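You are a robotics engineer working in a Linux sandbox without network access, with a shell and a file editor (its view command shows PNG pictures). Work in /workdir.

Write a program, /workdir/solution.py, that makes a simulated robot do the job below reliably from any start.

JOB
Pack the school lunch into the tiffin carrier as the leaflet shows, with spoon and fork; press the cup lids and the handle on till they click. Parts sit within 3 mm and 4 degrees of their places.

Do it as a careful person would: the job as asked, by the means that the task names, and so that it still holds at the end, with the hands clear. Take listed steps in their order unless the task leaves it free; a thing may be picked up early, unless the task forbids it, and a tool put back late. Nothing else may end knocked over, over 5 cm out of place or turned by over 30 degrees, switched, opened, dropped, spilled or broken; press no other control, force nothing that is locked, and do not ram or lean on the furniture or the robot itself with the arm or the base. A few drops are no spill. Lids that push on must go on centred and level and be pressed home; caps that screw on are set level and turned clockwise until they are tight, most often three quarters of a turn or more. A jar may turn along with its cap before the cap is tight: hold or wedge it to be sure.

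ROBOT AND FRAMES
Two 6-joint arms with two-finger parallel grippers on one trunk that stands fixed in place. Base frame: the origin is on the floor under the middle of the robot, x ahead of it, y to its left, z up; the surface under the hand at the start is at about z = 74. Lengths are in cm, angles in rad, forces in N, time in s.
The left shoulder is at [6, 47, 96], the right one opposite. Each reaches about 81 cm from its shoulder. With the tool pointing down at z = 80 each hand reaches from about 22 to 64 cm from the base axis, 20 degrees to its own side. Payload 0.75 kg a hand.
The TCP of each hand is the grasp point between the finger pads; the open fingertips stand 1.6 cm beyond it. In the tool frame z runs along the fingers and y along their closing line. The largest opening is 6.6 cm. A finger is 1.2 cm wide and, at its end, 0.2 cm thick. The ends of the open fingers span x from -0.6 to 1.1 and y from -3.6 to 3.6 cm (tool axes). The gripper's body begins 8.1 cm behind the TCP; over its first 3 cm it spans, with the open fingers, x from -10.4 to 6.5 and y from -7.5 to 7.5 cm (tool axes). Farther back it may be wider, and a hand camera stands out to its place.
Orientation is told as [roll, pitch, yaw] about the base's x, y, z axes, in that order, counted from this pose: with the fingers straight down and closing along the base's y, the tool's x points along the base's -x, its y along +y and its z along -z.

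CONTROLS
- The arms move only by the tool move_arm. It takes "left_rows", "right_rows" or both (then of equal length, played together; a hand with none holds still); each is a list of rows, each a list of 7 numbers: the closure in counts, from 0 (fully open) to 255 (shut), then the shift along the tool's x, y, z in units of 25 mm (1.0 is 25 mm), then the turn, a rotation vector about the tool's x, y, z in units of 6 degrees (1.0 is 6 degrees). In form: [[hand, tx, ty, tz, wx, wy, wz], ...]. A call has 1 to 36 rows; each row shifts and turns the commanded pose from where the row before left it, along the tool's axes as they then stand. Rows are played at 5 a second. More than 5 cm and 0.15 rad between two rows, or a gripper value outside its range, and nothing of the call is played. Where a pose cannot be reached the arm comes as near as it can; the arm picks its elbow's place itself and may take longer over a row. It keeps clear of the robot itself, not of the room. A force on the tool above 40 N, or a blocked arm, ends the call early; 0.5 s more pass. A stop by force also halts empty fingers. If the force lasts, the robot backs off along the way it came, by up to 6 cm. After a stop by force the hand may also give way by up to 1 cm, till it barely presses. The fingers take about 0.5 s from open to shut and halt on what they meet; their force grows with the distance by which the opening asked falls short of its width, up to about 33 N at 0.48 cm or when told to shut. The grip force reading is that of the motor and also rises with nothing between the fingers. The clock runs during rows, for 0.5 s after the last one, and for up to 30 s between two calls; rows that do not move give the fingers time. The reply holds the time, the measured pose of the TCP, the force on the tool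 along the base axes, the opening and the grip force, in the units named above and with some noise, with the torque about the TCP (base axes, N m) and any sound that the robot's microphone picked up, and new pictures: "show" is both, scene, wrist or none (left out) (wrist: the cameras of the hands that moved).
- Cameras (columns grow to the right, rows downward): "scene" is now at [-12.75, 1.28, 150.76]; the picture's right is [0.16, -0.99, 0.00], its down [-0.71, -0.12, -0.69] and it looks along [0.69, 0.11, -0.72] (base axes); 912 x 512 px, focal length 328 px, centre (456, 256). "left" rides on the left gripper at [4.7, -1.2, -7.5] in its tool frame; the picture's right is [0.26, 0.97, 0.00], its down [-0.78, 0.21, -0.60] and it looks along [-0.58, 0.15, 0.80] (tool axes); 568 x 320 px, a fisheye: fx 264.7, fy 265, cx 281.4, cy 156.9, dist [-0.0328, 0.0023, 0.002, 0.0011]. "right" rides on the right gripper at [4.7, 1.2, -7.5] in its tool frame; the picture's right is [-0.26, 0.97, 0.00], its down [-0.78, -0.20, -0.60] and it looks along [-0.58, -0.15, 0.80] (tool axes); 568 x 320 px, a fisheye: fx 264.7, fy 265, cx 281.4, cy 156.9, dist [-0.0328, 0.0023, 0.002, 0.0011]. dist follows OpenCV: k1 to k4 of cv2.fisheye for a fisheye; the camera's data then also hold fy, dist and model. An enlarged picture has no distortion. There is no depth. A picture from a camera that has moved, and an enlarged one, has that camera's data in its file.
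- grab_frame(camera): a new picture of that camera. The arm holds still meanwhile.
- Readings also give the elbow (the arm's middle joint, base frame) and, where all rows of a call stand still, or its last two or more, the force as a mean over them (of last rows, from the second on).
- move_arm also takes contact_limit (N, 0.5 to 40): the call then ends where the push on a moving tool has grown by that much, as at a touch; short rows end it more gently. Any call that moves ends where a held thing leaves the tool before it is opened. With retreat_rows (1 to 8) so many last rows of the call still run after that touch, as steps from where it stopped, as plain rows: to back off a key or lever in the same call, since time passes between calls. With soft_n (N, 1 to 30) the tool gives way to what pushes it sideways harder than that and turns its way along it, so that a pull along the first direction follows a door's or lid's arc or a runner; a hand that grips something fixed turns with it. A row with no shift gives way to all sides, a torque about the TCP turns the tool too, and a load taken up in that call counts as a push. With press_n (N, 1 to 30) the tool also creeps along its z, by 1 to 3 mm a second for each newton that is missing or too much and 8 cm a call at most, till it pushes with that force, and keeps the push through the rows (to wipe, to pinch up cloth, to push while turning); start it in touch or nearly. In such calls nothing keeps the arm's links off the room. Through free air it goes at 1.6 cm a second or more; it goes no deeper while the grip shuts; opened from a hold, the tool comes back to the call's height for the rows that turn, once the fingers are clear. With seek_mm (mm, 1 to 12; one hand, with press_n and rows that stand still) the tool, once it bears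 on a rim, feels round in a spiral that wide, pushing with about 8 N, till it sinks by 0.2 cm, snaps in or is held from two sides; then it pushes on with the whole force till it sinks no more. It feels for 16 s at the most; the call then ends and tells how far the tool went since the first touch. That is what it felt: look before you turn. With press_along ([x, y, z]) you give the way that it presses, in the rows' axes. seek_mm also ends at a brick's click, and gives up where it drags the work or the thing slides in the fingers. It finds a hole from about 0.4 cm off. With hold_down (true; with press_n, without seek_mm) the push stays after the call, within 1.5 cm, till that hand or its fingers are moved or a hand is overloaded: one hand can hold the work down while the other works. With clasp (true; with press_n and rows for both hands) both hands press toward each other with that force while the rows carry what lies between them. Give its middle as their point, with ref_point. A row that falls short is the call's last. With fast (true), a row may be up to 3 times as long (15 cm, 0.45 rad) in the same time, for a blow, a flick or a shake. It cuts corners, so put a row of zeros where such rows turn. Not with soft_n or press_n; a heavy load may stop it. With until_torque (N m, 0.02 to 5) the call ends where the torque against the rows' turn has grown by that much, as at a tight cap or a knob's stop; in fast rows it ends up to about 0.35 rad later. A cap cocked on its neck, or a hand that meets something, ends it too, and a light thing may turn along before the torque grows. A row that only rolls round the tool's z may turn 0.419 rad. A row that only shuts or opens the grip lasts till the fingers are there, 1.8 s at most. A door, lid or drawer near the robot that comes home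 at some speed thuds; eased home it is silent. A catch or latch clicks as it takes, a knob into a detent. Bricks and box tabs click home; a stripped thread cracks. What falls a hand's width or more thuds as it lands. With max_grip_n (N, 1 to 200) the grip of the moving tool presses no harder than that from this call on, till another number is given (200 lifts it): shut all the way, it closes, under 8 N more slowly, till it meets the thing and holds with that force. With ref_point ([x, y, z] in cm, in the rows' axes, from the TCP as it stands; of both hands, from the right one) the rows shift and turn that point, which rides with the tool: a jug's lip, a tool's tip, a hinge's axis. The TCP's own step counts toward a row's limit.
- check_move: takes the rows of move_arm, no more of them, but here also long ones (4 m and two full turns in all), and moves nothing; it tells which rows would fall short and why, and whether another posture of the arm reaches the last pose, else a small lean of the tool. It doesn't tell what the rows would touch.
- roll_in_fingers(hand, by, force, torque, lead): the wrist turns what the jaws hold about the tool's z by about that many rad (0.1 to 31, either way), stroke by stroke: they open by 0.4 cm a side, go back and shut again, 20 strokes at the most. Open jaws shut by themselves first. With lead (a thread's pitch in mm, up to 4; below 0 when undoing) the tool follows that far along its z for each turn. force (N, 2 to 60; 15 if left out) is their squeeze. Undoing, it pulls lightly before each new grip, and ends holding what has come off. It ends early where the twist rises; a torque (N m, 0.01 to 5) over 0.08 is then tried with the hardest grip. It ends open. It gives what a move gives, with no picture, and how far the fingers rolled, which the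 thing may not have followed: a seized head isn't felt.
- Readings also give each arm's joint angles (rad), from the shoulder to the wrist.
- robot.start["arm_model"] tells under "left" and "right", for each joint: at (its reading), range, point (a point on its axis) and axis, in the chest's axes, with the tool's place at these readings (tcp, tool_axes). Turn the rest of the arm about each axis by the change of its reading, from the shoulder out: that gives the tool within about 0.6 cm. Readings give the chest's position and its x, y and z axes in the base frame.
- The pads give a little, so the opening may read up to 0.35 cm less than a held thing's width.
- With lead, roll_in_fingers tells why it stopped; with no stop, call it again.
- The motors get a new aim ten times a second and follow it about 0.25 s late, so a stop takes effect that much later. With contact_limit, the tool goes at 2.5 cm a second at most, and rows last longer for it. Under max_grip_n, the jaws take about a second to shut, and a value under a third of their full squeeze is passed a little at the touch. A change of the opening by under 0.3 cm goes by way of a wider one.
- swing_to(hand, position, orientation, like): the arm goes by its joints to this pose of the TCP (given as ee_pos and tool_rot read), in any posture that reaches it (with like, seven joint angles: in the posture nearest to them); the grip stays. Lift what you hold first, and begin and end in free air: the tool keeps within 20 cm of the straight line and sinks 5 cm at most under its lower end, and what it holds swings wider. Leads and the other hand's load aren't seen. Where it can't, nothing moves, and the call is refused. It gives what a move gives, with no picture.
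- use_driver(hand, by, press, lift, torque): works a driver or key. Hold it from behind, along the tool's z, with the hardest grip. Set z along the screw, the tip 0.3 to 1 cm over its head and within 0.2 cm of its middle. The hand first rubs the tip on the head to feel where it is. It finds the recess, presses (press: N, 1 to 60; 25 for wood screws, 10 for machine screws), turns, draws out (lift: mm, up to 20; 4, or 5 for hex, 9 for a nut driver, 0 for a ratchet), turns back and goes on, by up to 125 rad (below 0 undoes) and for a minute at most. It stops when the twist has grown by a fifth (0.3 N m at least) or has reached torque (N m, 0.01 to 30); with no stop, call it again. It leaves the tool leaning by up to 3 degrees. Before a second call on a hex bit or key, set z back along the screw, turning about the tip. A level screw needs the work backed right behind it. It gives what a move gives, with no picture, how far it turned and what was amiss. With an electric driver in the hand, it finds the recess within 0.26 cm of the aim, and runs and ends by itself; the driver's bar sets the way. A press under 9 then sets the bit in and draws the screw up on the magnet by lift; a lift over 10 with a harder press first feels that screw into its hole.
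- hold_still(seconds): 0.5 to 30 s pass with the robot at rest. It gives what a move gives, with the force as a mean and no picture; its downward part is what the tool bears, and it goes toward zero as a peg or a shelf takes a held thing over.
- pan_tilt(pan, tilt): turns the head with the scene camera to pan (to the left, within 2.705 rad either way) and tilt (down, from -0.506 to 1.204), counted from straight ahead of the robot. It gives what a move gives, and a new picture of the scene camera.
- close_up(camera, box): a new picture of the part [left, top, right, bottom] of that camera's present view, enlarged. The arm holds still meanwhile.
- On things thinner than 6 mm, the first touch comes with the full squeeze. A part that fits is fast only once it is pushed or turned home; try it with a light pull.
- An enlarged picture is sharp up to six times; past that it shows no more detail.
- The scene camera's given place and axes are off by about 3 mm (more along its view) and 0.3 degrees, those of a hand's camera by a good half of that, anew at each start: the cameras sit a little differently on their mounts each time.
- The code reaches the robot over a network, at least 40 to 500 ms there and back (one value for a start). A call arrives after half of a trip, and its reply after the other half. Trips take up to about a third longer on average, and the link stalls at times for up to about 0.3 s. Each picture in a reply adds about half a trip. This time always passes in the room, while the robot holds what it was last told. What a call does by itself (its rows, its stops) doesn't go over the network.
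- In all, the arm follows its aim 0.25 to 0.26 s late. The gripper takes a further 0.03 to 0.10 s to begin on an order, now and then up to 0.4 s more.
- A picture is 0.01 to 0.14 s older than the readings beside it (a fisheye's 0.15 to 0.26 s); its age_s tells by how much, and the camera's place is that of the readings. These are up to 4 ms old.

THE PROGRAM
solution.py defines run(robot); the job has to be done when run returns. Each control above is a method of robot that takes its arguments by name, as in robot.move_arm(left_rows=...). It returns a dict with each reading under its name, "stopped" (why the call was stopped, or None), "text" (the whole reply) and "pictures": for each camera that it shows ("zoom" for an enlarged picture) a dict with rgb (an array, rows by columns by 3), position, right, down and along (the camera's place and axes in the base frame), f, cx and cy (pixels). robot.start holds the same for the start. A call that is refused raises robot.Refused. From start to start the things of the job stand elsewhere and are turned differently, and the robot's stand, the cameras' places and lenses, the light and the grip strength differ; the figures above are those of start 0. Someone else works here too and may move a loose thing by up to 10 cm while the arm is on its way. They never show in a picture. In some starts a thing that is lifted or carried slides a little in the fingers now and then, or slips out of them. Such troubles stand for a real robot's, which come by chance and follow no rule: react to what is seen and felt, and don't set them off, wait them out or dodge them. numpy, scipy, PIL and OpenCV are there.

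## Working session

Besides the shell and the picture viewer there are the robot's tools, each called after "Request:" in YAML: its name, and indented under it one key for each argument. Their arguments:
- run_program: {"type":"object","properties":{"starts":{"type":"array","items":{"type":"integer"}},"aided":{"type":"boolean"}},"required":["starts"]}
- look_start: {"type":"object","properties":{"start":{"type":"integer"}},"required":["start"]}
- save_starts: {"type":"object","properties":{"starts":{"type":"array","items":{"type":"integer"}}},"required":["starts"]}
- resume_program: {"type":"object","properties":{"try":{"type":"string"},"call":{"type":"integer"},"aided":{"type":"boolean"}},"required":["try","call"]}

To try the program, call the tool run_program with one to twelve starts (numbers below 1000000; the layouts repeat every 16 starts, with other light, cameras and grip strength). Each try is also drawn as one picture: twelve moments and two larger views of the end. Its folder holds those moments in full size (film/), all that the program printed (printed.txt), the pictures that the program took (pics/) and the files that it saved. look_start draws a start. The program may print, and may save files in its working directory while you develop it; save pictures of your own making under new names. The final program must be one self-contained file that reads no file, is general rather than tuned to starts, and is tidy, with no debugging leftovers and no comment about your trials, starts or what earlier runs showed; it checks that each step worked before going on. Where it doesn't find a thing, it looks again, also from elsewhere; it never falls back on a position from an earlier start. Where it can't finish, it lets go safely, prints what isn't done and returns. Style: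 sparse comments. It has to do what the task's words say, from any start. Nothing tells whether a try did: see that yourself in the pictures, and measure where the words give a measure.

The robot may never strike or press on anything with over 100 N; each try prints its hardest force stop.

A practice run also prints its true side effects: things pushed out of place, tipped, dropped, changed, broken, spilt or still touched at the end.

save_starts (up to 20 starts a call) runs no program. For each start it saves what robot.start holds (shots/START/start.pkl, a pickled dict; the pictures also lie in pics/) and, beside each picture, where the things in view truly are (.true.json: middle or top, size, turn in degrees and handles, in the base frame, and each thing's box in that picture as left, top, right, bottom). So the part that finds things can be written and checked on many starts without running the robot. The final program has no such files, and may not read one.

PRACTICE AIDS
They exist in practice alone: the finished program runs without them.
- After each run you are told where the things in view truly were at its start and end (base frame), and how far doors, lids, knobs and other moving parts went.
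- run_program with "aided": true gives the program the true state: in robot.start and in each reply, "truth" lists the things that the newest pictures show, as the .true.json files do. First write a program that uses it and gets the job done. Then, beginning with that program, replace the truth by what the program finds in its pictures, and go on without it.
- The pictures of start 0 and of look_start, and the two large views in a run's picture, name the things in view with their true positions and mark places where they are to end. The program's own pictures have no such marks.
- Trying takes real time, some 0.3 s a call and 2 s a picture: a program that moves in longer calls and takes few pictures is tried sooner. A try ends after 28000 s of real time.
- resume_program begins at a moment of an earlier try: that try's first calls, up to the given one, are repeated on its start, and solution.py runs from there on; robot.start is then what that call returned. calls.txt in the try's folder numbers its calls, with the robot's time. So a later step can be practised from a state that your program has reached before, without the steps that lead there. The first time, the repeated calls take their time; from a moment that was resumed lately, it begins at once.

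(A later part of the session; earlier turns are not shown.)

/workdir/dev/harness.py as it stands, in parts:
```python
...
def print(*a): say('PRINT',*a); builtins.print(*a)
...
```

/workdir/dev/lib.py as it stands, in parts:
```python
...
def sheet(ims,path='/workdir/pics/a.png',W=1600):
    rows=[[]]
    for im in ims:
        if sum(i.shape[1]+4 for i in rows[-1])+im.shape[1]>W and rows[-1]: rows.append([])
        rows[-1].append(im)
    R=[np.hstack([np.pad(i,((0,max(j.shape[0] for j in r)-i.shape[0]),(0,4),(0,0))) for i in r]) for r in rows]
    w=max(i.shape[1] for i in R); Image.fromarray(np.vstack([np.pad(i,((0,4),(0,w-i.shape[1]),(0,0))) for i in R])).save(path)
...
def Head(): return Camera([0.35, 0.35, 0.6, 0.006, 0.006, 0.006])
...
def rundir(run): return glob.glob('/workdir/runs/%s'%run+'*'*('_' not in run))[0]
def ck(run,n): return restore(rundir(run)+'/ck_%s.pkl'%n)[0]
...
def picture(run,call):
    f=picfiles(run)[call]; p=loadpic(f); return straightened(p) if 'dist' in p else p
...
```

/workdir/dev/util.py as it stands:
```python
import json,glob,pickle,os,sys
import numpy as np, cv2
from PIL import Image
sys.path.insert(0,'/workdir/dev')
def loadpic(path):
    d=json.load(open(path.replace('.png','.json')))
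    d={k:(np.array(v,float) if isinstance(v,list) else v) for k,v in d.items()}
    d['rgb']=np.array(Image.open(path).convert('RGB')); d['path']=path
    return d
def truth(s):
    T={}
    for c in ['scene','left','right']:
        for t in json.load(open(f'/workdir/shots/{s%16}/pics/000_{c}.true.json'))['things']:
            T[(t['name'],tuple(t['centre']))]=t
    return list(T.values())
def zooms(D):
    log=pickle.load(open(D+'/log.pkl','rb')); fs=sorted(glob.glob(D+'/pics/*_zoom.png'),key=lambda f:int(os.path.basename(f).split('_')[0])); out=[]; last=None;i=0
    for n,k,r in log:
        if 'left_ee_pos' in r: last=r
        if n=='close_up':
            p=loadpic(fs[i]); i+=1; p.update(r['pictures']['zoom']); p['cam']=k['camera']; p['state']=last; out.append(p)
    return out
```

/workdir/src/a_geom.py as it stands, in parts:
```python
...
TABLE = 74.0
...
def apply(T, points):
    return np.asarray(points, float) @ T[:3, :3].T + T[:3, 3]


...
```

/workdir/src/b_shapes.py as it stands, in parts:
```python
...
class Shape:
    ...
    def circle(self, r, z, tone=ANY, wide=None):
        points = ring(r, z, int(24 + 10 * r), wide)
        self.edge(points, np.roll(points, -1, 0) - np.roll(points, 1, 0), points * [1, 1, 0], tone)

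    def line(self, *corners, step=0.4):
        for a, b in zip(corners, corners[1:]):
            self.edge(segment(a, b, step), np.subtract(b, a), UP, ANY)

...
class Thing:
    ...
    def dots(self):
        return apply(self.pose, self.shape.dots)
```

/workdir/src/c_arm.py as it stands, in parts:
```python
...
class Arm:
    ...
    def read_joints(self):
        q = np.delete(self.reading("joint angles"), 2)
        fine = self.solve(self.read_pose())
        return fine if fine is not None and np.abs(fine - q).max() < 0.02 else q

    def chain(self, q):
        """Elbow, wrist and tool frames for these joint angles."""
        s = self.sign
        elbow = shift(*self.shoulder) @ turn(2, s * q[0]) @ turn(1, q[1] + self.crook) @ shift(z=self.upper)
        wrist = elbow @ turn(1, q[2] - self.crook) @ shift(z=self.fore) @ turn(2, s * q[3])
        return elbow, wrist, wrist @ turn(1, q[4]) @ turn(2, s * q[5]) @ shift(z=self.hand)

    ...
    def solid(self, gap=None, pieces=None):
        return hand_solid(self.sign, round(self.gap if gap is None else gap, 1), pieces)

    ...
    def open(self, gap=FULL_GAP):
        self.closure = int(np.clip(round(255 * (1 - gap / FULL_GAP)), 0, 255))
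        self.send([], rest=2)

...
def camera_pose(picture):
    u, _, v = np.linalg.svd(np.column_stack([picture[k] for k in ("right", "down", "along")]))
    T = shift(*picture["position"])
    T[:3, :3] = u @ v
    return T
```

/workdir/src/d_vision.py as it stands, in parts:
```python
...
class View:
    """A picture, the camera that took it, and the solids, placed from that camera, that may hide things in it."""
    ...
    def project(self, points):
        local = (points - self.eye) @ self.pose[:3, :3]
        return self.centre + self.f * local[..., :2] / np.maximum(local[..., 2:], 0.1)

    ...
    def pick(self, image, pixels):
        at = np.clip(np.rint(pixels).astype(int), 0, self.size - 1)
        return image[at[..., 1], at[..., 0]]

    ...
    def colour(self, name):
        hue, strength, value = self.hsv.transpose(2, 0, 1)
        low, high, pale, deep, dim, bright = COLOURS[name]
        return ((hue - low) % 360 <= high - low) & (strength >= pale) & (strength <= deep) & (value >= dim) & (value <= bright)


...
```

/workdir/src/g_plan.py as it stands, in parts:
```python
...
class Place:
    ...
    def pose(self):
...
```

View /workdir/pics/a.png

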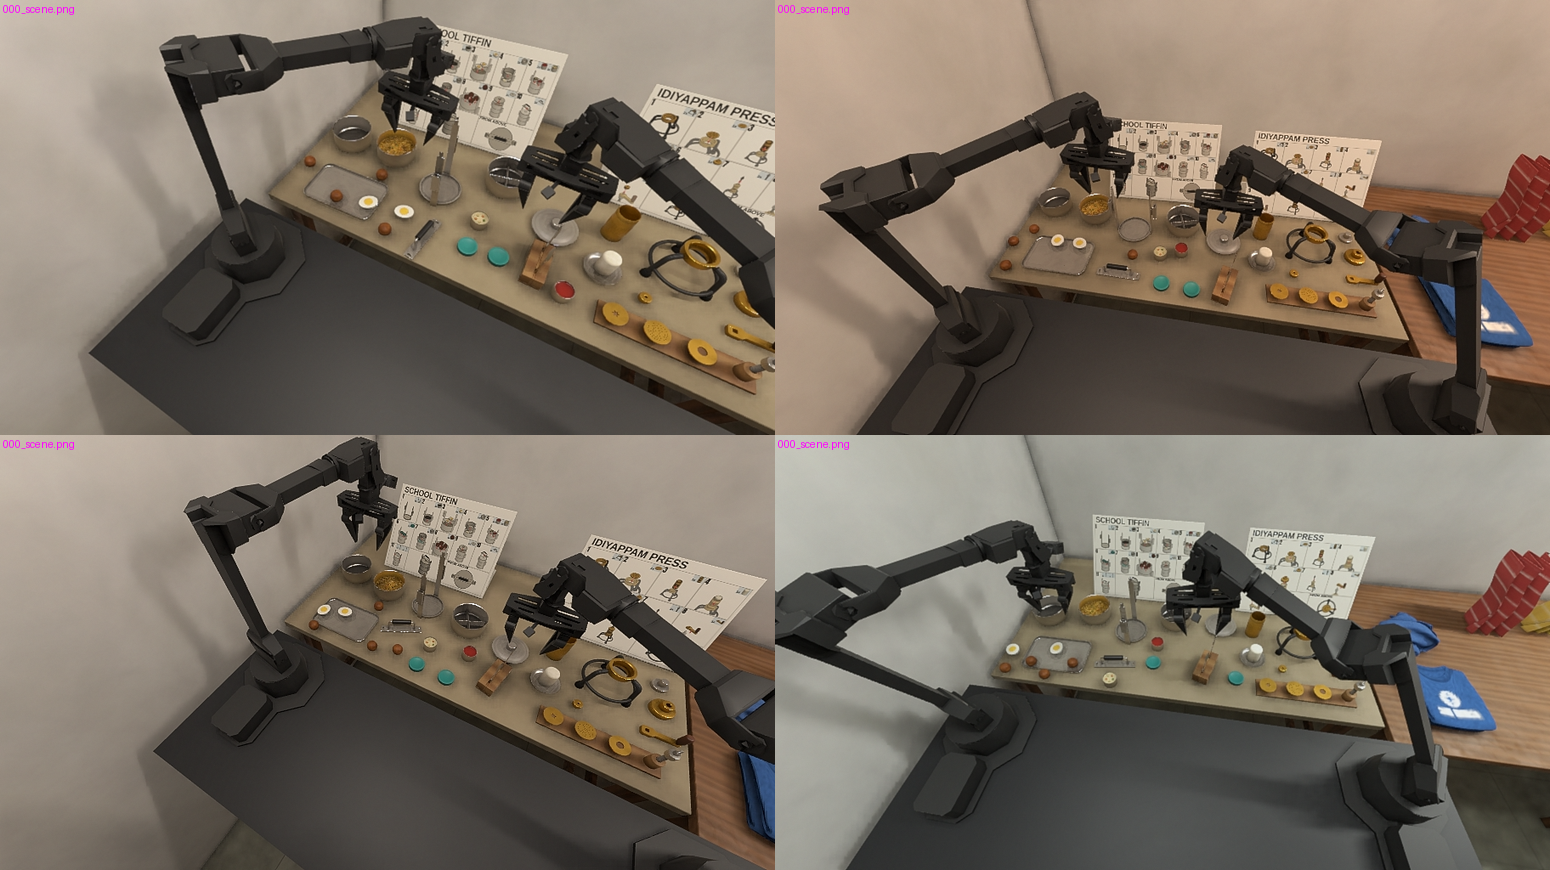

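```bash
cd /workdir; cat >> dev/lib.py <<'E'
def plan_view(world,k=6,extra=()):
    im=np.full((70*k,135*k,3),255,np.uint8); px=lambda p:(int((90-p[1])*k),int((90-p[0])*k))
    for x in range(20,91,10): cv2.line(im,px((x,90)),px((x,-45)),(220,220,220)); cv2.putText(im,str(x),px((x,90)),0,.4,(0,0,0))
    for y in range(-40,91,10): cv2.line(im,px((90,y)),px((20,y)),(220,220,220)); cv2.putText(im,str(y),px((21,y)),0,.4,(0,0,0))
    c=world.clutter
    for p in c[np.argsort(c[:,2])]: h=min(1,(p[2]-74)/30); cv2.circle(im,px(p),k//2,(int(255*h),int(200*(1-h)),int(255*(1-h))),-1)
    for t in world.things:
        for p in t.dots(): cv2.circle(im,px(p),0,(0,0,0),-1)
    return im
E
cat > dev/t40.py <<'E'
from lib import *
ims=[]
for i,run in enumerate(['019_start8','019_start0']):
    job=ck(run,27)
    ims.append(plan_view(job.world))
    p=picture(run,3); v=View(p,job.world.head,camera_pose(p))
    im=p['rgb'].copy(); m=v.colour('table'); im[m]=im[m]*[.6,1,.6]; ims.append(im[:420,60:840])
sheet(ims)
E
cd dev; python3 t40.py
```

```text
(no output)
```

View /workdir/pics/a.png

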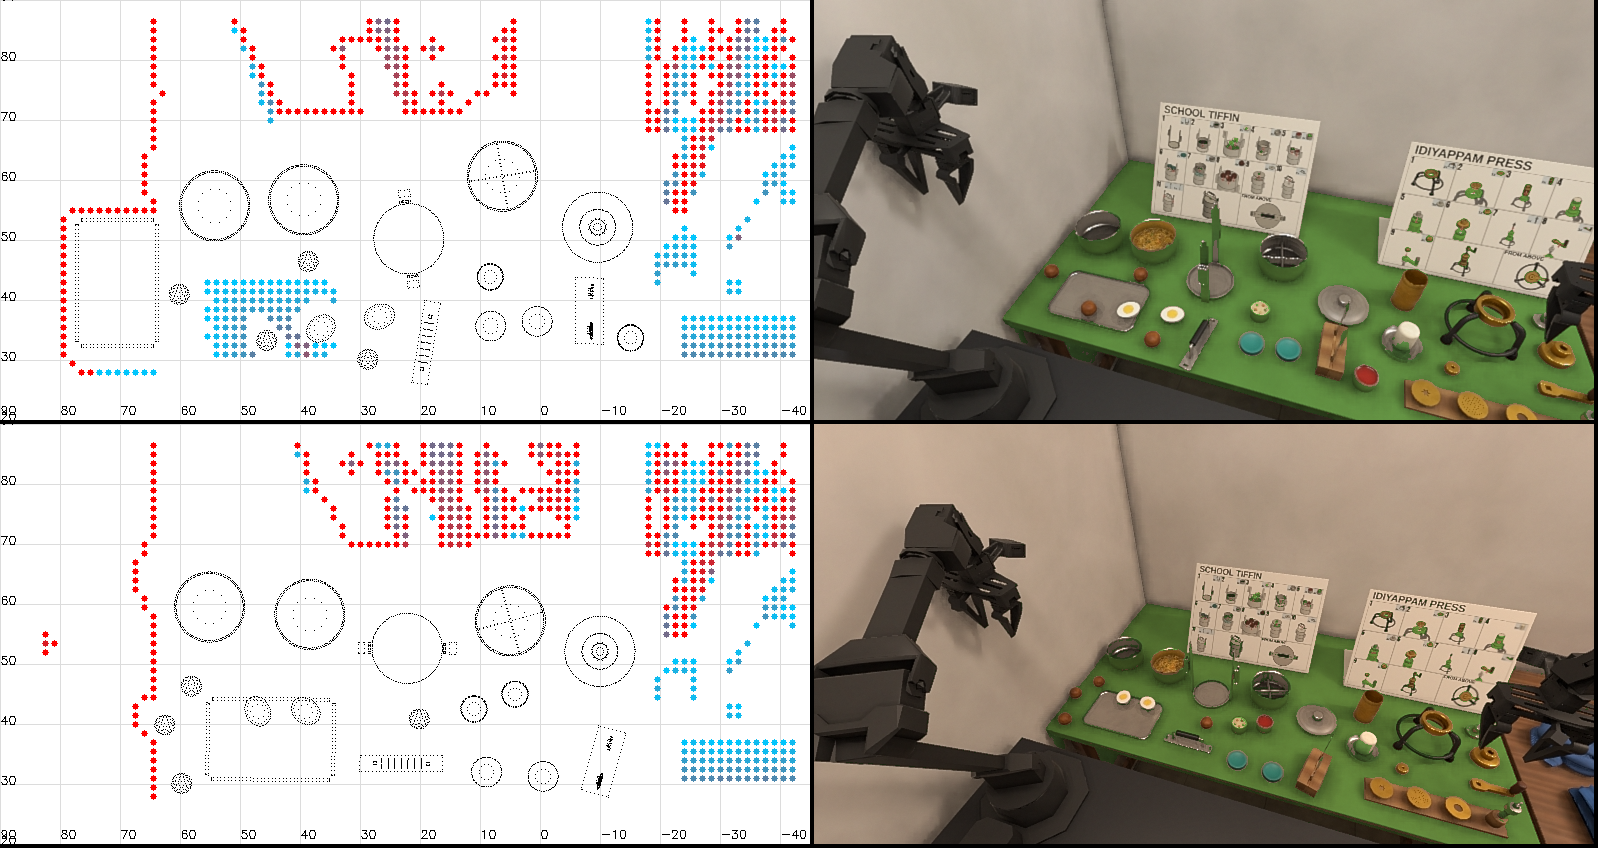

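```bash
cd /workdir; sed -n '/CHECKPOINT 447/,$p' runs/019_start8/log.txt | cut -c1-200 | head -70; cat > dev/t41.py <<'E'
from lib import *
job=ck('019_start8',447); log=pickle.load(open(rundir('019_start8')+'/log.pkl','rb')); arm=job.left
for n,name,k,r in log:
    if n>447 and 'left_ee_pos' in r:
        job.link.now=r; T=arm.pose(); c=apply(T,arm.solid().corners); i=c[:,1].argmax(); e,w,_=arm.chain(arm.read_joints())
        if c[i,1]>64: print(n,name,'maxy %.1f'%c[i,1],arm.solid().corners[i],'z %.1f'%c[i,2],'wrist',w[:3,3],r['left_force'],r['stopped'])
E
cd dev; python3 t41.py | head -40
```

```text
 447  857.2 CHECKPOINT 447 done 11 cpu 276 19:03 MB 477
 447  857.2 TAKE left fritter [40.25 59.43 74.86] lean 22 w 3.3/5.1
 452  894.2   fit f0452 cam [0.28 0.08 0.02 | -0.0 0.3 -0.3] tray 0.88/195 [0.01 -0.51 -0.02 | -0.0 0.0 -0.0]
 453  897.0   move z7.2 [-0.79 2.38 -0.35 | 0.3 0.1 2.5] F [-9.3, -15.6, 10.3]
 455  897.0   fit f0455 cam [-0.09 0.04 0.00 | -0.0 -0.1 -0.0] fritter 0.36/111 [0.04 0.04 0.07 | 0.0 -0.0 0.0]
 461  903.9   settle False 6 [-0.60 2.37 0.01 | 0.5 -0.4 2.6]
 462  906.1   move z4.3 [-1.07 2.36 -0.32 | 0.5 0.2 3.1] F [8.5, -12.7, 18.0]
 465  909.3   settle False 3 [-1.05 2.32 -0.36 | 0.5 0.0 3.1]
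 466  913.7   shut 0.03 25.4
 466  913.7 PRINT Trying again: the fritter is not between the fingers.
 468  917.2   move z7.2 [0.30 2.62 1.40 | 1.9 -2.3 2.0] F [-3.7, -15.7, -14.0]
 469  919.2   move z8.1 [0.21 2.57 1.38 | 1.9 -2.1 2.5] F [0.1, -14.4, -15.3]
 469  919.2 TRUTH frame [49.7, 22.2, 83.8] yaw 6.0 tilt 0.0 mine [49.08 21.96] 6.2 | divided tin [0.01 0.1 ] z[10.4 16. ] yaw 179 tilt 0 | fritter [2.04 2.2 ] z[11.2 14.1] yaw 116 tilt 0 | fritter [-2
 469  919.2 CHECKPOINT 469 done 11 cpu 303 19:04 MB 477
 469  919.2 TAKE left fritter [40.38 59.56 74.84] lean 22 w 3.3/5.1
 473  939.6   fit f0473 cam [-0.06 -0.01 0.03 | -0.0 -0.0 0.1] fritter 0.84/106 [-0.43 0.87 -0.83 | 0.0 -0.0 -0.0]
 474  942.5   move z6.4 [-0.48 2.92 0.13 | 0.8 -0.7 2.6] F [-1.7, -17.9, 12.8]
 476  942.5   fit f0476 cam [-0.06 0.05 -0.03 | -0.0 -0.0 -0.0] fritter 0.65/105 [0.08 0.08 -0.01 | 0.0 0.0 0.0]
 482  949.4   settle False 6 [-0.58 3.00 0.11 | 0.8 0.3 2.4]
 483  951.8   move z3.4 [-1.37 2.88 -0.69 | 0.5 0.9 3.6] F [8.0, -18.2, 22.2]
 483  951.8 PRINT Trying again: the fingers met something at the fritter.
 485  955.1   move z6.4 [-0.25 3.19 0.97 | 2.0 -1.3 2.9] F [-4.2, -19.7, -15.7]
 486  957.3   move z8.1 [-0.42 3.05 0.96 | 1.7 -1.1 2.7] F [3.3, -17.9, -17.4]
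 486  957.3 TRUTH frame [49.7, 22.2, 83.8] yaw 6.0 tilt 0.0 mine [49.08 21.96] 6.2 | divided tin [0.01 0.1 ] z[10.4 16. ] yaw 179 tilt 0 | fritter [2.04 2.2 ] z[11.2 14.1] yaw 116 tilt 0 | fritter [-2
 486  957.3 CHECKPOINT 486 done 11 cpu 321 19:05 MB 477
 486  957.3 TAKE left fritter [40.04 60.52 74.  ] lean 22 w 3.3/5.1
 490  975.6   fit f0490 cam [-0.09 -0.09 -0.12 | -0.0 0.1 0.0]
 491  978.5   move z6.2 [-0.97 2.91 -0.49 | 0.2 0.6 2.2] F [3.1, -20.0, 13.6]
 493  978.5   fit f0493 cam [-0.09 0.05 -0.00 | -0.0 -0.1 -0.0] fritter 0.62/107 [0.08 0.09 0.04 | 0.0 0.0 0.0]
 499  985.4   settle False 6 [-0.77 2.98 -0.10 | 0.8 0.0 3.3]
 500  987.9   move z3.3 [-1.53 2.84 -0.71 | 0.1 0.9 3.1] F [8.2, -19.0, 25.2]
 500  987.9 PRINT Trying again: the fingers met something at the fritter.
 502  991.4   move z6.3 [-0.25 3.18 1.03 | 2.0 -1.1 3.1] F [-2.3, -19.9, -16.6]
 503  993.6   move z8.1 [-0.45 3.08 0.97 | 1.9 -1.0 2.7] F [1.6, -19.6, -17.3]
 503  993.6 TRUTH frame [49.7, 22.2, 83.8] yaw 6.0 tilt 0.0 mine [49.07 21.95] 6.2 | divided tin [0.01 0.1 ] z[10.4 16. ] yaw 179 tilt 0 | fritter [2.04 2.2 ] z[11.2 14.1] yaw 116 tilt 0 | fritter [-2
 503  993.6 CHECKPOINT 503 done 11 cpu 338 19:06 MB 477
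 503  993.6 TAKE left fritter [40.11 60.61 73.91] lean 22 w 3.3/5.1
 507 1021.7   fit f0507 cam [-0.03 -0.06 -0.11 | -0.0 0.1 0.1]
 508 1024.6   move z6.3 [-0.94 3.04 -0.27 | 0.8 0.4 3.2] F [2.8, -21.5, 16.0]
 510 1024.6   fit f0510 cam [-0.06 0.03 -0.02 | -0.0 -0.0 -0.0] fritter 0.55/103 [0.05 0.07 0.05 | 0.0 0.0 0.0]
 516 1031.5   settle False 6 [-0.87 3.05 -0.04 | 0.9 0.2 3.2]
 517 1033.9   move z3.4 [-1.69 2.94 -0.61 | 0.2 1.2 3.2] F [8.1, -21.2, 23.8]
 517 1033.9 PRINT Trying again: the fingers met something at the fritter.
 519 1037.4   move z6.3 [-0.29 3.25 1.14 | 2.2 -1.0 3.5] F [-0.3, -21.6, -19.4]
 520 1039.7   move z8.1 [-0.56 3.13 1.12 | 1.9 -1.1 2.8] F [0.6, -19.6, -17.8]
 520 1039.7 TRUTH frame [49.7, 22.2, 83.8] yaw 6.0 tilt 0.0 mine [49.09 21.95] 6.3 | divided tin [0.01 0.1 ] z[10.4 16. ] yaw 179 tilt 0 | fritter [2.04 2.2 ] z[11.2 14.1] yaw 116 tilt 0 | fritter [-2
 520 1039.7 CHECKPOINT 520 done 11 cpu 364 19:08 MB 477
 520 1039.7 TAKE left fritter [40.03 60.6  73.96] lean 22 w 3.3/5.1
 524 1063.7   fit f0524 cam [-0.05 -0.06 -0.08 | 0.0 0.1 0.0]
 525 1066.5   move z6.3 [-1.06 3.05 -0.26 | 0.7 0.3 2.9] F [2.9, -22.7, 16.6]
 527 1066.5   fit f0527 cam [-0.06 0.03 -0.01 | -0.0 -0.0 -0.0] fritter 0.57/103 [0.06 0.09 0.05 | 0.0 0.0 0.0]
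 533 1073.4   settle False 6 [-0.88 3.12 -0.06 | 0.9 -0.4 3.2]
 534 1075.8   move z3.3 [-1.65 2.97 -0.58 | 0.5 1.0 4.1] F [7.5, -23.5, 25.9]
 537 1079.0   settle False 3 [-1.74 2.97 -0.54 | 0.3 2.2 4.3]
 538 1083.2   shut 0.0 0.0
 538 1083.2 PRINT Trying again: the fritter is not between the fingers.
 540 1086.7   move z6.3 [-0.05 3.36 1.26 | 2.3 -1.4 3.3] F [-4.8, -24.8, -18.1]
 541 1089.0   move z8.1 [-0.17 3.23 1.45 | 2.1 -1.6 2.6] F [1.2, -22.1, -19.4]
 541 1089.0 TRUTH frame [49.7, 22.2, 83.8] yaw 6.0 tilt 0.0 mine [49.08 21.95] 6.3 | divided tin [0.01 0.1 ] z[10.4 16. ] yaw 179 tilt 0 | fritter [2.04 2.2 ] z[11.2 14.1] yaw 116 tilt 0 | fritter [-2
 541 1089.0 CHECKPOINT 541 done 11 cpu 387 19:09 MB 477
 541 1089.0 TAKE left fritter [40.02 60.66 73.94] lean 22 w 3.3/5.1
 545 1110.5   fit f0545 cam [-0.07 0.01 -0.13 | -0.0 0.0 -0.1] fritter 0.82/95 [-0.97 1.01 -0.11 | 0.0 -0.0 0.0]
 546 1113.1 REPLY move_arm stopped in row 7 (left hand): the arm was blocked (hand on something outside); the commanded pose is now the measured one stops so far: 1 / stopped in row 7 (left hand): the
 546 1113.1 PRINT Trying again: the left arm was stopped: stopped in row 7 (left hand): the arm was blocked (hand on something outside); the commanded pose is now the measured one.
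 547 1114.2 REPLY move_arm None stops so far: 1
 548 1116.4 REPLY move_arm stopped in row 8 (left hand): the arm was blocked (hand on something outside); the commanded pose is now the measured one stops so far: 2 / stopped in row 8 (left hand): the
 549 1117.2 REPLY swing_to None stops so far: 2
 549 1117.2 TRUTH frame [49.7, 22.2, 83.8] yaw 6.0 tilt 0.0 mine [49.09 21.96] 6.3 | divided tin [0.01 0.1 ] z[10.4 16. ] yaw 179 tilt 0 | fritter [2.04 2.2 ] z[11.2 14.1] yaw 116 tilt 0 | fritter [-2
 549 1117.2 CHECKPOINT 549 done 11 cpu 406 19:10 MB 477
 549 1117.2 TAKE left fritter [39.05 61.67 73.82] lean 22 w 3.3/5.1
448 move_arm maxy 64.9 [-2.2 -7.5 -7.4] z 90.0 wrist [ 49.9   58.65 100.8 ] [13.8, -8.2, -0.8] None
449 move_arm maxy 64.8 [-2.2 -7.5 -7.4] z 90.0 wrist [ 49.89  58.65 100.78] [11.4, -8.2, -2.0] None
450 move_arm maxy 64.8 [-2.2 -7.5 -7.4] z 90.0 wrist [ 49.88  58.66 100.78] [9.8, -8.8, -1.9] None
453 move_arm maxy 64.9 [-2.2 -7.5 -7.4] z 89.1 wrist [50.09 58.69 99.81] [-9.3, -15.6, 10.3] None
456 move_arm maxy 64.9 [-2.2 -7.5 -7.4] z 88.9 wrist [50.11 58.69 99.66] [-6.4, -15.3, 10.3] None
457 move_arm maxy 64.9 [-2.2 -7.5 -7.4] z 88.9 wrist [50.12 58.69 99.64] [-2.1, -14.6, 9.7] None
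458 move_arm maxy 64.9 [-2.2 -7.5 -7.4] z 88.7 wrist [50.12 58.67 99.39] [-6.0, -16.0, 9.6] None
459 move_arm maxy 64.9 [-2.2 -7.5 -7.4] z 88.7 wrist [50.12 58.68 99.39] [0.0, -13.8, 8.4] None
460 move_arm maxy 64.9 [-2.2 -7.5 -7.4] z 88.7 wrist [50.13 58.71 99.4 ] [-5.2, -14.0, 6.2] None
461 move_arm maxy 64.9 [-2.2 -7.5 -7.4] z 88.7 wrist [50.13 58.72 99.41] [-3.0, -14.6, 6.0] None
462 move_arm maxy 64.9 [-2.2 -7.5 -7.4] z 86.1 wrist [49.2  58.63 96.86] [8.5, -12.7, 18.0] None
463 move_arm maxy 64.9 [-2.2 -7.5 -7.4] z 86.1 wrist [49.34 58.7  96.84] [0.5, -15.2, 16.3] None
464 move_arm maxy 64.9 [-2.2 -7.5 -7.4] z 86.1 wrist [49.27 58.67 96.86] [12.0, -12.4, 15.3] None
465 move_arm maxy 64.9 [-2.2 -7.5 -7.4] z 86.1 wrist [49.23 58.67 96.87] [11.1, -11.8, 14.6] None
466 move_arm maxy 64.9 [-2.2 -7.5 -7.4] z 85.8 wrist [48.92 58.63 96.63] [5.3, -13.7, 8.8] None
467 move_arm maxy 64.9 [-2.2 -7.5 -7.4] z 85.8 wrist [48.92 58.66 96.6 ] [3.1, -13.8, 7.9] None
468 move_arm maxy 64.8 [ -2.2  -7.5 -10.2] z 89.6 wrist [49.83 58.95 97.76] [-3.7, -15.7, -14.0] None
469 move_arm maxy 64.9 [ -2.2  -7.5 -10.2] z 90.5 wrist [49.83 58.93 98.68] [0.1, -14.4, -15.3] None
470 move_arm maxy 64.8 [ -2.2  -7.5 -10.2] z 91.0 wrist [49.94 58.91 99.21] [-4.4, -15.8, -11.6] None
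471 move_arm maxy 64.8 [ -2.2  -7.5 -10.2] z 91.1 wrist [49.91 58.94 99.26] [-0.8, -14.7, -10.6] None
474 move_arm maxy 64.9 [-2.2 -7.5 -7.4] z 87.8 wrist [49.65 58.8  98.5 ] [-1.7, -17.9, 12.8] None
477 move_arm maxy 64.9 [-2.2 -7.5 -7.4] z 87.7 wrist [49.61 58.82 98.52] [4.5, -16.6, -0.5] None
478 move_arm maxy 64.9 [-2.2 -7.5 -7.4] z 87.8 wrist [49.59 58.8  98.54] [5.0, -17.0, -1.1] None
479 move_arm maxy 64.9 [-2.2 -7.5 -7.4] z 87.8 wrist [49.55 58.79 98.55] [0.1, -18.6, -2.1] None
480 move_arm maxy 64.9 [-2.2 -7.5 -7.4] z 87.8 wrist [49.54 58.79 98.56] [3.0, -18.3, -4.2] None
481 move_arm maxy 64.9 [-2.2 -7.5 -7.4] z 87.7 wrist [49.52 58.79 98.57] [4.2, -17.5, -3.7] None
482 move_arm maxy 64.9 [-2.2 -7.5 -7.4] z 87.7 wrist [49.51 58.81 98.59] [2.8, -18.0, -4.2] None
483 move_arm maxy 64.9 [-2.2 -7.5 -7.4] z 85.6 wrist [48.93 58.64 96.49] [8.0, -18.2, 22.2] None
484 move_arm maxy 64.9 [-2.2 -7.5 -7.4] z 85.6 wrist [48.93 58.64 96.49] [6.8, -17.1, 21.9] None
485 move_arm maxy 64.8 [ -2.2  -7.5 -10.2] z 89.3 wrist [49.71 58.91 97.51] [-4.2, -19.7, -15.7] None
486 move_arm maxy 64.8 [ -2.2  -7.5 -10.2] z 91.1 wrist [49.74 58.9  99.26] [3.3, -17.9, -17.4] None
487 move_arm maxy 64.9 [ -2.2  -7.5 -10.2] z 91.4 wrist [49.8  58.97 99.7 ] [-1.5, -18.7, -14.1] None
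488 move_arm maxy 64.9 [ -2.2  -7.5 -10.2] z 91.5 wrist [49.8  58.95 99.71] [-1.5, -19.3, -13.6] None
491 move_arm maxy 64.9 [-2.2 -7.5 -7.4] z 88.4 wrist [49.67 58.7  99.14] [3.1, -20.0, 13.6] None
494 move_arm maxy 64.9 [-2.2 -7.5 -7.4] z 88.1 wrist [49.71 58.68 98.9 ] [-1.8, -21.9, 14.8] None
495 move_arm maxy 64.9 [-2.2 -7.5 -7.4] z 87.9 wrist [49.73 58.64 98.65] [-6.1, -21.6, 13.6] None
496 move_arm maxy 64.9 [-2.2 -7.5 -7.4] z 87.9 wrist [49.75 58.64 98.64] [-5.5, -21.2, 8.1] None
497 move_arm maxy 64.9 [-2.2 -7.5 -7.4] z 87.9 wrist [49.76 58.67 98.65] [-1.5, -19.8, 7.3] None
498 move_arm maxy 64.9 [-2.2 -7.5 -7.4] z 87.9 wrist [49.76 58.71 98.66] [-4.8, -20.9, 6.8] None
499 move_arm maxy 64.9 [-2.2 -7.5 -7.4] z 87.9 wrist [49.75 58.71 98.67] [1.4, -20.6, 4.8] NoneException ignored on flushing sys.stdout:
BrokenPipeError: [Errno 32] Broken pipe
```

```bash
cd /workdir; cat dev/util.py | head -40; cat > dev/t42.py <<'E'
from lib import *
ims=[]
def wall(view):
    xs,ys=np.arange(30,80.),np.arange(50,85,0.2); best=(0,)
    for slope in np.arange(-0.12,0.121,0.01):
        g=np.stack(np.broadcast_arrays(xs[:,None],ys+slope*(xs[:,None]-45),TABLE),-1)
        b=view.pick(view.lab,view.project(g))[...,2]
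        k=np.r_[np.ones(5),-np.ones(5)]/5
        step=cv2.filter2D(b,-1,k[None],borderType=cv2.BORDER_REPLICATE)
        s=np.clip(step,0,5).mean(0)
        i=s.argmax(); rest=np.delete(s,np.arange(max(0,i-10),min(len(s),i+10))).max()
        best=max(best,(s.max(),ys[i]-.1,slope,rest))
    return best
for s in range(16):
    p=loadpic('/workdir/shots/%d/pics/000_scene.png'%s); v=View(p,Head(),camera_pose(p))
    print(s,np.array(wall(v)))
    g=np.stack(np.broadcast_arrays(np.arange(90,20,-.25)[:,None],np.arange(85,40,-.25),TABLE),-1)
    ims.append(v.pick(p['rgb'],v.project(g)))
sheet(ims,W=1500)
E
cd dev; python3 t42.py; sed -n '/CHECKPOINT 185/,/CHECKPOINT 286/p' ../runs/019_start8/log.txt | cut -c1-260
```

```text
import json,glob,pickle,os,sys
import numpy as np, cv2
from PIL import Image
sys.path.insert(0,'/workdir/dev')
def loadpic(path):
    d=json.load(open(path.replace('.png','.json')))
    d={k:(np.array(v,float) if isinstance(v,list) else v) for k,v in d.items()}
    d['rgb']=np.array(Image.open(path).convert('RGB')); d['path']=path
    return d
def truth(s):
    T={}
    for c in ['scene','left','right']:
        for t in json.load(open(f'/workdir/shots/{s%16}/pics/000_{c}.true.json'))['things']:
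            T[(t['name'],tuple(t['centre']))]=t
    return list(T.values())
def zooms(D):
    log=pickle.load(open(D+'/log.pkl','rb')); fs=sorted(glob.glob(D+'/pics/*_zoom.png'),key=lambda f:int(os.path.basename(f).split('_')[0])); out=[]; last=None;i=0
    for n,k,r in log:
        if 'left_ee_pos' in r: last=r
        if n=='close_up':
            p=loadpic(fs[i]); i+=1; p.update(r['pictures']['zoom']); p['cam']=k['camera']; p['state']=last; out.append(p)
    return out
0 [ 3.81 63.9  -0.01  0.96]
1 [ 4.05 63.9  -0.01  1.03]
2 [ 3.75 64.7  -0.01  0.95]
3 [ 4.55 64.3  -0.    1.35]
4 [ 3.63 63.5  -0.    1.03]
5 [ 4.2  68.7  -0.    1.26]
6 [ 4.79 63.7  -0.01  0.95]
7 [ 4.89 63.9  -0.    1.65]
8 [ 4.39 63.7  -0.    1.  ]
9 [ 4.07 64.3  -0.    1.49]
10 [ 3.68 63.7  -0.    1.4 ]
11 [ 3.62 63.3   0.02  1.08]
12 [ 3.55 63.1  -0.    1.74]
13 [ 3.31 64.1  -0.    1.28]
14 [ 3.34 63.9   0.01  0.93]
15 [ 4.04 64.5  -0.    1.08]
 185  413.8 CHECKPOINT 185 done 4 cpu 144 18:48 MB 477
 185  413.8 TAKE left sauce cup [30.  5. 74.] lean 8 w 4.4/6.2
 189  426.4   fit f0189 cam [-0.11 -0.00 0.05 | 0.2 0.2 0.1]
 190  429.1   move z6.9 [-0.23 -0.04 -0.01 | 0.2 0.1 -0.3] F [0.3, -1.4, 4.4]
 192  429.1   fit f0192 cam [0.03 0.04 0.10 | -0.0 0.0 0.0] sauce cup 0.96/98 [0.08 -0.04 0.01 | -0.0 -0.0 -0.0]
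 193  430.8   settle True 1 [0.01 0.06 0.08 | 0.4 -0.6 0.3]
 194  432.8   move z3.8 [-0.04 0.06 -0.02 | 0.1 -0.0 -0.1] F [-2.3, 5.4, 2.2]
 194  432.8   settle True 0 [-0.04 0.06 -0.02 | 0.1 -0.0 -0.1]
 195  435.6   shut 4.29 9.8
 196  437.9   move z10.3 [0.13 -0.18 0.23 | -0.4 -0.2 -0.1] F [-0.2, 0.3, -4.7]
 198  437.9   fit f0198 cam [-0.02 -0.04 -0.03 | 0.0 -0.0 0.0] sauce cup 0.85/85 [-0.04 0.01 0.04 | 0.1 -0.4 -0.0]
 198  437.9   grip off [0.12 0.05 0.05 | 0.2 0.0 0.2] gap 4.29
 198  437.9 PUT sauce cup [53.01 22.14 80.19] way [6.11 0.   0.  ]
 201  443.2   fit f0201 cam [-0.12 0.03 0.00 | -0.1 0.0 0.0] sauce cup 0.77/128 [-0.07 -0.09 0.02 | 0.0 0.3 -0.0] frame 0.85/172 [-0.12 -0.02 -0.00 | 0.0 -0.0 0.2] plain tin 0.66/217 [-0.04 -0.08 -0.00 | -0.0 -0.0 -0.0]
 203  446.3   settle True 2 [-0.02 0.02 -0.03 | -0.2 -0.1 0.1]
 204  448.8   move z10.7 [0.03 0.03 -0.15 | -0.0 -0.1 0.1] F [0.6, -1.0, 2.4]
 204  448.8   settle True 0 [0.04 0.02 -0.15 | -0.0 -0.1 0.1]
 206  448.8   fit f0206 cam [0.01 -0.04 -0.04 | 0.1 0.1 -0.0] sauce cup 0.81/108 [-0.00 0.00 -0.01 | -0.3 0.9 0.0] frame 0.84/211 [0.05 -0.00 0.00 | 0.0 -0.0 -0.2] plain tin 0.79/204 [-0.06 -0.07 -0.00 | 0.0 -0.0 0.0]
 207  450.9   move z10.1 [-0.05 -0.09 -0.03 | 0.0 -0.1 0.0] F [3.5, -0.1, 6.1]
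 210  454.0   settle False 3 [-0.09 -0.02 -0.05 | 0.2 0.1 0.2]
 210  454.0   lower True (0, 0)
 212  457.1   move z13.2 [0.09 0.01 0.05 | -0.3 -0.1 0.1] F [-0.2, -0.5, -4.2]
 214  457.1   fit f0214 cam [-0.03 0.02 0.04 | 0.0 0.1 0.1] frame 0.82/239 [0.01 -0.01 -0.00 | 0.0 -0.0 -0.0] plain tin 0.74/223 [0.01 0.01 -0.00 | 0.0 -0.0 0.0] sauce cup 0.85/141 [0.05 -0.00 0.13 | -0.0 -0.0 -0.0]
 214  457.1   error sauce cup [ 0.04 -0.01  0.13] aside 0.04 h 0.13 lean 0.0 yaw 0.0
 214  457.1 PLACED sauce cup True try 2
 214  457.1 TRUTH frame [50.7, 22.1, 83.8] yaw 6.0 tilt 0.0 mine [50.21 21.85] 5.6 | plain tin [0. 0.] z[ 5.4 11. ] yaw 58 tilt 0 | sauce cup [2.82 0.01] z[6.2 9.3] yaw 61 tilt 0 | egg [0.06 2.51] z[3.2 5.1] yaw 0 tilt 0 | egg [ 0.15 -2.43] z[3.2 5.1] yaw 179 
 214  457.1 CHECKPOINT 214 done 5 cpu 154 18:50 MB 477
 214  457.1 TAKE left stew cup [43.82  8.21 73.91] lean 21 w 4.4/6.2
 218  471.9   fit f0218 cam [-0.06 -0.10 0.06 | 0.1 0.2 -0.1]
 219  474.6   move z6.6 [-0.19 0.15 -0.24 | 0.4 0.4 -0.0] F [-2.7, 2.5, 2.5]
 221  474.6   fit f0221 cam [-0.00 0.04 0.06 | -0.1 -0.0 -0.0] stew cup 0.88/113 [0.08 -0.04 0.00 | 0.0 0.0 0.0]
 222  476.2   settle True 1 [0.01 -0.03 0.03 | 0.1 -0.1 -0.1]
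 223  478.2   move z3.7 [-0.01 0.04 0.02 | -0.0 -0.2 -0.1] F [-7.1, 6.6, 3.2]
 223  478.2   settle True 0 [-0.01 0.04 0.02 | -0.0 -0.2 -0.1]
 224  481.1   shut 4.29 9.9
 225  483.4   move z10.2 [0.00 0.08 0.24 | 0.0 -0.2 0.1] F [-0.9, 0.2, -5.8]
 227  483.4   fit f0227 cam [-0.03 0.02 0.03 | -0.0 -0.0 -0.0] stew cup 0.97/89 [0.01 0.03 -0.06 | 0.1 0.7 -0.0]
 227  483.4   grip off [0.21 0.06 -0.19 | 0.2 1.0 0.1] gap 4.29
 227  483.4 PUT stew cup [47.33 21.53 80.19] way [3.67 0.   0.  ]
 230  492.3   fit f0230 cam [0.01 0.04 0.04 | 0.1 -0.0 -0.1] stew cup 0.81/139 [-0.07 0.01 0.04 | 0.2 -0.8 -0.1] frame 0.81/218 [0.12 0.03 0.00 | 0.0 -0.0 0.1] plain tin 0.83/228 [0.09 0.03 -0.00 | 0.0 -0.0 -0.0]
 231  494.2   settle True 1 [0.07 -0.03 0.09 | 0.2 -0.6 0.1]
 232  496.7   move z10.5 [-0.07 -0.03 -0.09 | 0.2 0.0 0.2] F [0.6, 0.2, 1.5]
 232  496.7   settle True 0 [-0.07 -0.02 -0.09 | 0.2 0.0 0.2]
 234  496.7   fit f0234 cam [-0.02 0.04 0.07 | 0.0 0.0 0.0] stew cup 0.80/122 [-0.07 0.01 0.02 | -0.2 -0.2 0.1] frame 0.84/216 [0.01 0.01 0.00 | 0.0 -0.0 0.1] plain tin 0.86/187 [-0.01 -0.02 -0.00 | -0.0 -0.0 0.0]
 235  498.9   move z9.9 [0.01 -0.03 -0.05 | 0.2 -0.1 -0.1] F [1.6, -1.2, 2.2]
 235  498.9   settle True 0 [0.02 -0.02 -0.05 | 0.2 -0.1 -0.1]
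 235  498.9   lower True (0, 0)
 237  502.2   move z12.9 [0.01 -0.10 0.06 | 0.0 0.0 0.1] F [-6.5, 2.7, -2.3]
 239  502.2   fit f0239 cam [0.02 -0.02 -0.04 | -0.0 0.1 -0.0] frame 0.87/246 [0.00 -0.01 0.00 | 0.0 -0.0 -0.1] plain tin 0.87/236 [0.02 0.02 -0.00 | 0.0 -0.0 -0.0] stew cup 0.82/135 [-0.05 -0.03 0.09 | 0.0 -0.0 0.0] sauce cup 0.75/77 [0.04 -0.00 0.10 | 0.0 0.
 239  502.2   error stew cup [0.01 0.06 0.09] aside 0.06 h 0.09 lean 0.0 yaw 0.0
 239  502.2   error sauce cup [0.09 0.04 0.1 ] aside 0.10 h 0.10 lean 0.0 yaw 0.0
 239  502.2 PLACED stew cup True try 1
 239  502.2 TRUTH frame [50.7, 22.1, 83.8] yaw 6.0 tilt 0.0 mine [50.21 21.86] 5.7 | plain tin [0. 0.] z[ 5.4 11. ] yaw 58 tilt 0 | stew cup [-2.71  0.08] z[6.2 9.3] yaw -52 tilt 0 | sauce cup [2.82 0.01] z[6.2 9.3] yaw 61 tilt 0 | egg [0.06 2.51] z[3.2 5.1] y
 239  502.2 CHECKPOINT 239 done 6 cpu 166 18:51 MB 477
 239  502.2 TAKE left cup lid [36.41  0.5  73.98] lean 8 w 5.0/6.6
 244  525.6   fit f0244 cam [-0.11 0.01 0.07 | 0.2 0.2 0.1] divided tin 0.95/43 [-0.29 0.00 -0.00 | 0.0 0.0 0.0] tray 0.00/40 [0.00 0.00 0.00 | 0.0 0.0 0.0]
 244  525.6 FIND tray True [43.11 70.41 74.  ] -> [36.86 45.71 74.  ]
 244  525.6 PRINT Trying again: something has been moved.
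 244  525.6 TRUTH frame [50.7, 22.1, 83.8] yaw 6.0 tilt 0.0 mine [50.19 21.84] 5.7 | plain tin [0. 0.] z[ 5.4 11. ] yaw 58 tilt 0 | stew cup [-2.71  0.08] z[6.2 9.3] yaw -52 tilt 0 | sauce cup [2.82 0.01] z[6.2 9.3] yaw 61 tilt 0 | egg [0.06 2.51] z[3.2 5.1] y
 244  525.6 CHECKPOINT 244 done 6 cpu 180 18:52 MB 477
 244  525.6 TAKE left cup lid [36.4   0.53 73.98] lean 8 w 5.0/6.6
 248  539.0   fit f0248 cam [-0.09 0.02 0.07 | 0.2 0.1 0.1]
 249  542.2   move z5.3 [0.01 0.00 0.06 | 0.2 0.0 -0.0] F [1.0, -1.8, 2.7]
 251  542.2   fit f0251 cam [-0.06 0.02 0.03 | 0.0 -0.0 -0.0] cup lid 0.84/129 [-0.01 -0.02 0.00 | -0.0 -0.0 -0.0]
 251  542.2   settle True 0 [-0.00 0.06 0.07 | 0.2 -0.0 -0.0]
 252  544.9   move z2.2 [-0.14 0.15 0.03 | 0.1 0.3 -0.0] F [-5.2, 8.0, 2.9]
 253  545.9   settle True 1 [0.00 0.10 -0.02 | -0.1 -0.3 -0.0]
 254  548.4   shut 5.07 10.2
 255  550.6   move z8.7 [-0.01 0.15 -0.01 | 0.1 -0.1 0.5] F [-0.3, 1.0, -4.2]
 257  550.6   fit f0257 cam [0.00 0.05 -0.04 | -0.0 0.0 0.0] cup lid 0.80/104 [-0.04 0.07 0.03 | 0.1 -0.8 0.0]
 257  550.6   grip off [0.18 0.06 0.25 | -0.0 -1.1 0.1] gap 5.07
 257  550.6 PUT cup lid [52.92 22.09 82.39] way [0.7 0.  0. ]
 260  556.2   fit f0260 cam [-0.14 0.02 -0.02 | 0.0 0.0 0.1] cup lid 0.85/123 [-0.01 -0.11 -0.01 | 0.4 -0.3 -0.1] frame 0.81/199 [-0.01 0.01 -0.00 | 0.0 0.0 -0.1] plain tin 0.76/205 [0.02 0.13 0.00 | 0.0 -0.0 -0.0] sauce cup 0.58/57 [0.16 0.05 0.00 | -0.0 0.0 
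 261  558.4   settle True 1 [0.02 0.02 -0.01 | 0.5 0.8 0.0]
 262  560.3   move z12.1 [0.02 0.00 0.15 | 0.0 0.1 -0.2] F [-4.4, 2.0, 2.1]
 262  560.3   settle True 0 [0.02 0.01 0.15 | 0.0 0.1 -0.2]
 264  560.3   fit f0264 cam [0.00 -0.00 0.03 | 0.0 0.1 -0.0] cup lid 0.65/114 [0.11 -0.01 -0.13 | -0.4 -3.3 0.0] frame 0.84/195 [0.02 -0.00 -0.00 | 0.0 -0.0 -0.1] plain tin 0.75/218 [0.10 0.07 -0.00 | -0.0 -0.0 -0.0] sauce cup 0.00/0 [0.00 0.00 0.00 | 0.0 0.0 
 264  560.3   fit f0264 cam [0.00 0.01 0.04 | -0.0 0.0 -0.0] cup lid 0.82/115 [0.08 -0.03 0.08 | -1.4 -5.0 0.0] frame 0.84/194 [0.00 0.00 -0.00 | 0.0 -0.0 0.0] plain tin 0.77/218 [0.02 0.02 -0.00 | -0.0 -0.0 -0.0] sauce cup 0.00/0 [0.00 0.00 0.00 | 0.0 0.0 0.0
 268  566.3   settle True 4 [0.05 -0.03 -0.03 | 0.6 -0.0 -0.2]
 269  568.4   move z10.5 [-0.19 -0.03 -0.69 | 0.4 0.7 -0.3] F [-2.6, 2.4, 8.7]
 269  568.4   lower True (0, 0)
 270  569.8   shut 5.01 31.6
 271  570.8   push 8 [53.88 22.18 85.2 ] F [-2.5, 1.7, 13.9] gap 5.01
 272  571.9   push 14 [53.9  22.2  85.17] F [1.0, 1.1, 16.6] gap 5.01
 273  572.9   push 20 [53.93 22.24 85.15] F [-7.2, 3.3, 18.0] gap 5.01
 274  574.0   push 26 [53.92 22.29 85.13] F [-5.5, 3.7, 20.7] gap 5.01
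 275  575.0   push 32 [53.96 22.27 85.1 ] F [-1.9, 2.7, 25.1] gap 5.01
 278  578.9   move z13.7 [-0.15 0.07 -0.16 | -0.1 0.4 -0.0] F [-1.9, -0.7, -4.7]
 280  578.9   fit f0280 cam [-0.04 0.00 0.01 | 0.0 0.1 0.0] frame 0.84/259 [0.08 0.05 0.00 | 0.0 -0.0 -0.9] plain tin 0.81/257 [0.02 0.14 0.00 | 0.0 -0.0 -0.0] sauce cup 0.54/24 [-0.07 -0.01 -0.00 | 0.0 -0.0 0.0] cup lid 0.82/139 [0.29 -0.06 0.18 | -0.1 -1.2 -
 280  578.9   error cup lid [0.33 0.14 0.18] aside 0.35 h 0.18 lean 1.2 yaw 0.0
 281  581.8   shut 0.53 32.9
 283  586.0 REPLY move_arm stopped in row 6 (left hand): the held thing left the tool; the commanded pose is now the measured one stopped in row 6 (left hand): the held thing left the tool; the commanded pose is now the measured one
 283  586.0 PRINT Trying again: the left arm was stopped: stopped in row 6 (left hand): the held thing left the tool; the commanded pose is now the measured one.
 285  589.7   move z14.5 [-0.21 0.12 -0.52 | 0.1 0.4 -0.2] F [-0.4, -0.4, -4.5]
 286  590.5 TRUTH frame [49.7, 22.2, 83.8] yaw 6.0 tilt 0.0 mine [50.25 21.9 ] 4.7 | plain tin [ 0.1  -0.01] z[ 5.4 11. ] yaw 58 tilt 0 | stew cup [-2.6   0.17] z[6.2 9.3] yaw -52 tilt 0 | sauce cup [3.03 0.08] z[6.2 9.3] yaw 60 tilt 0 | egg [0.06 2.51] z[3.2 
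 286  590.5 CHECKPOINT 286 done 6 cpu 193 18:54 MB 477
```

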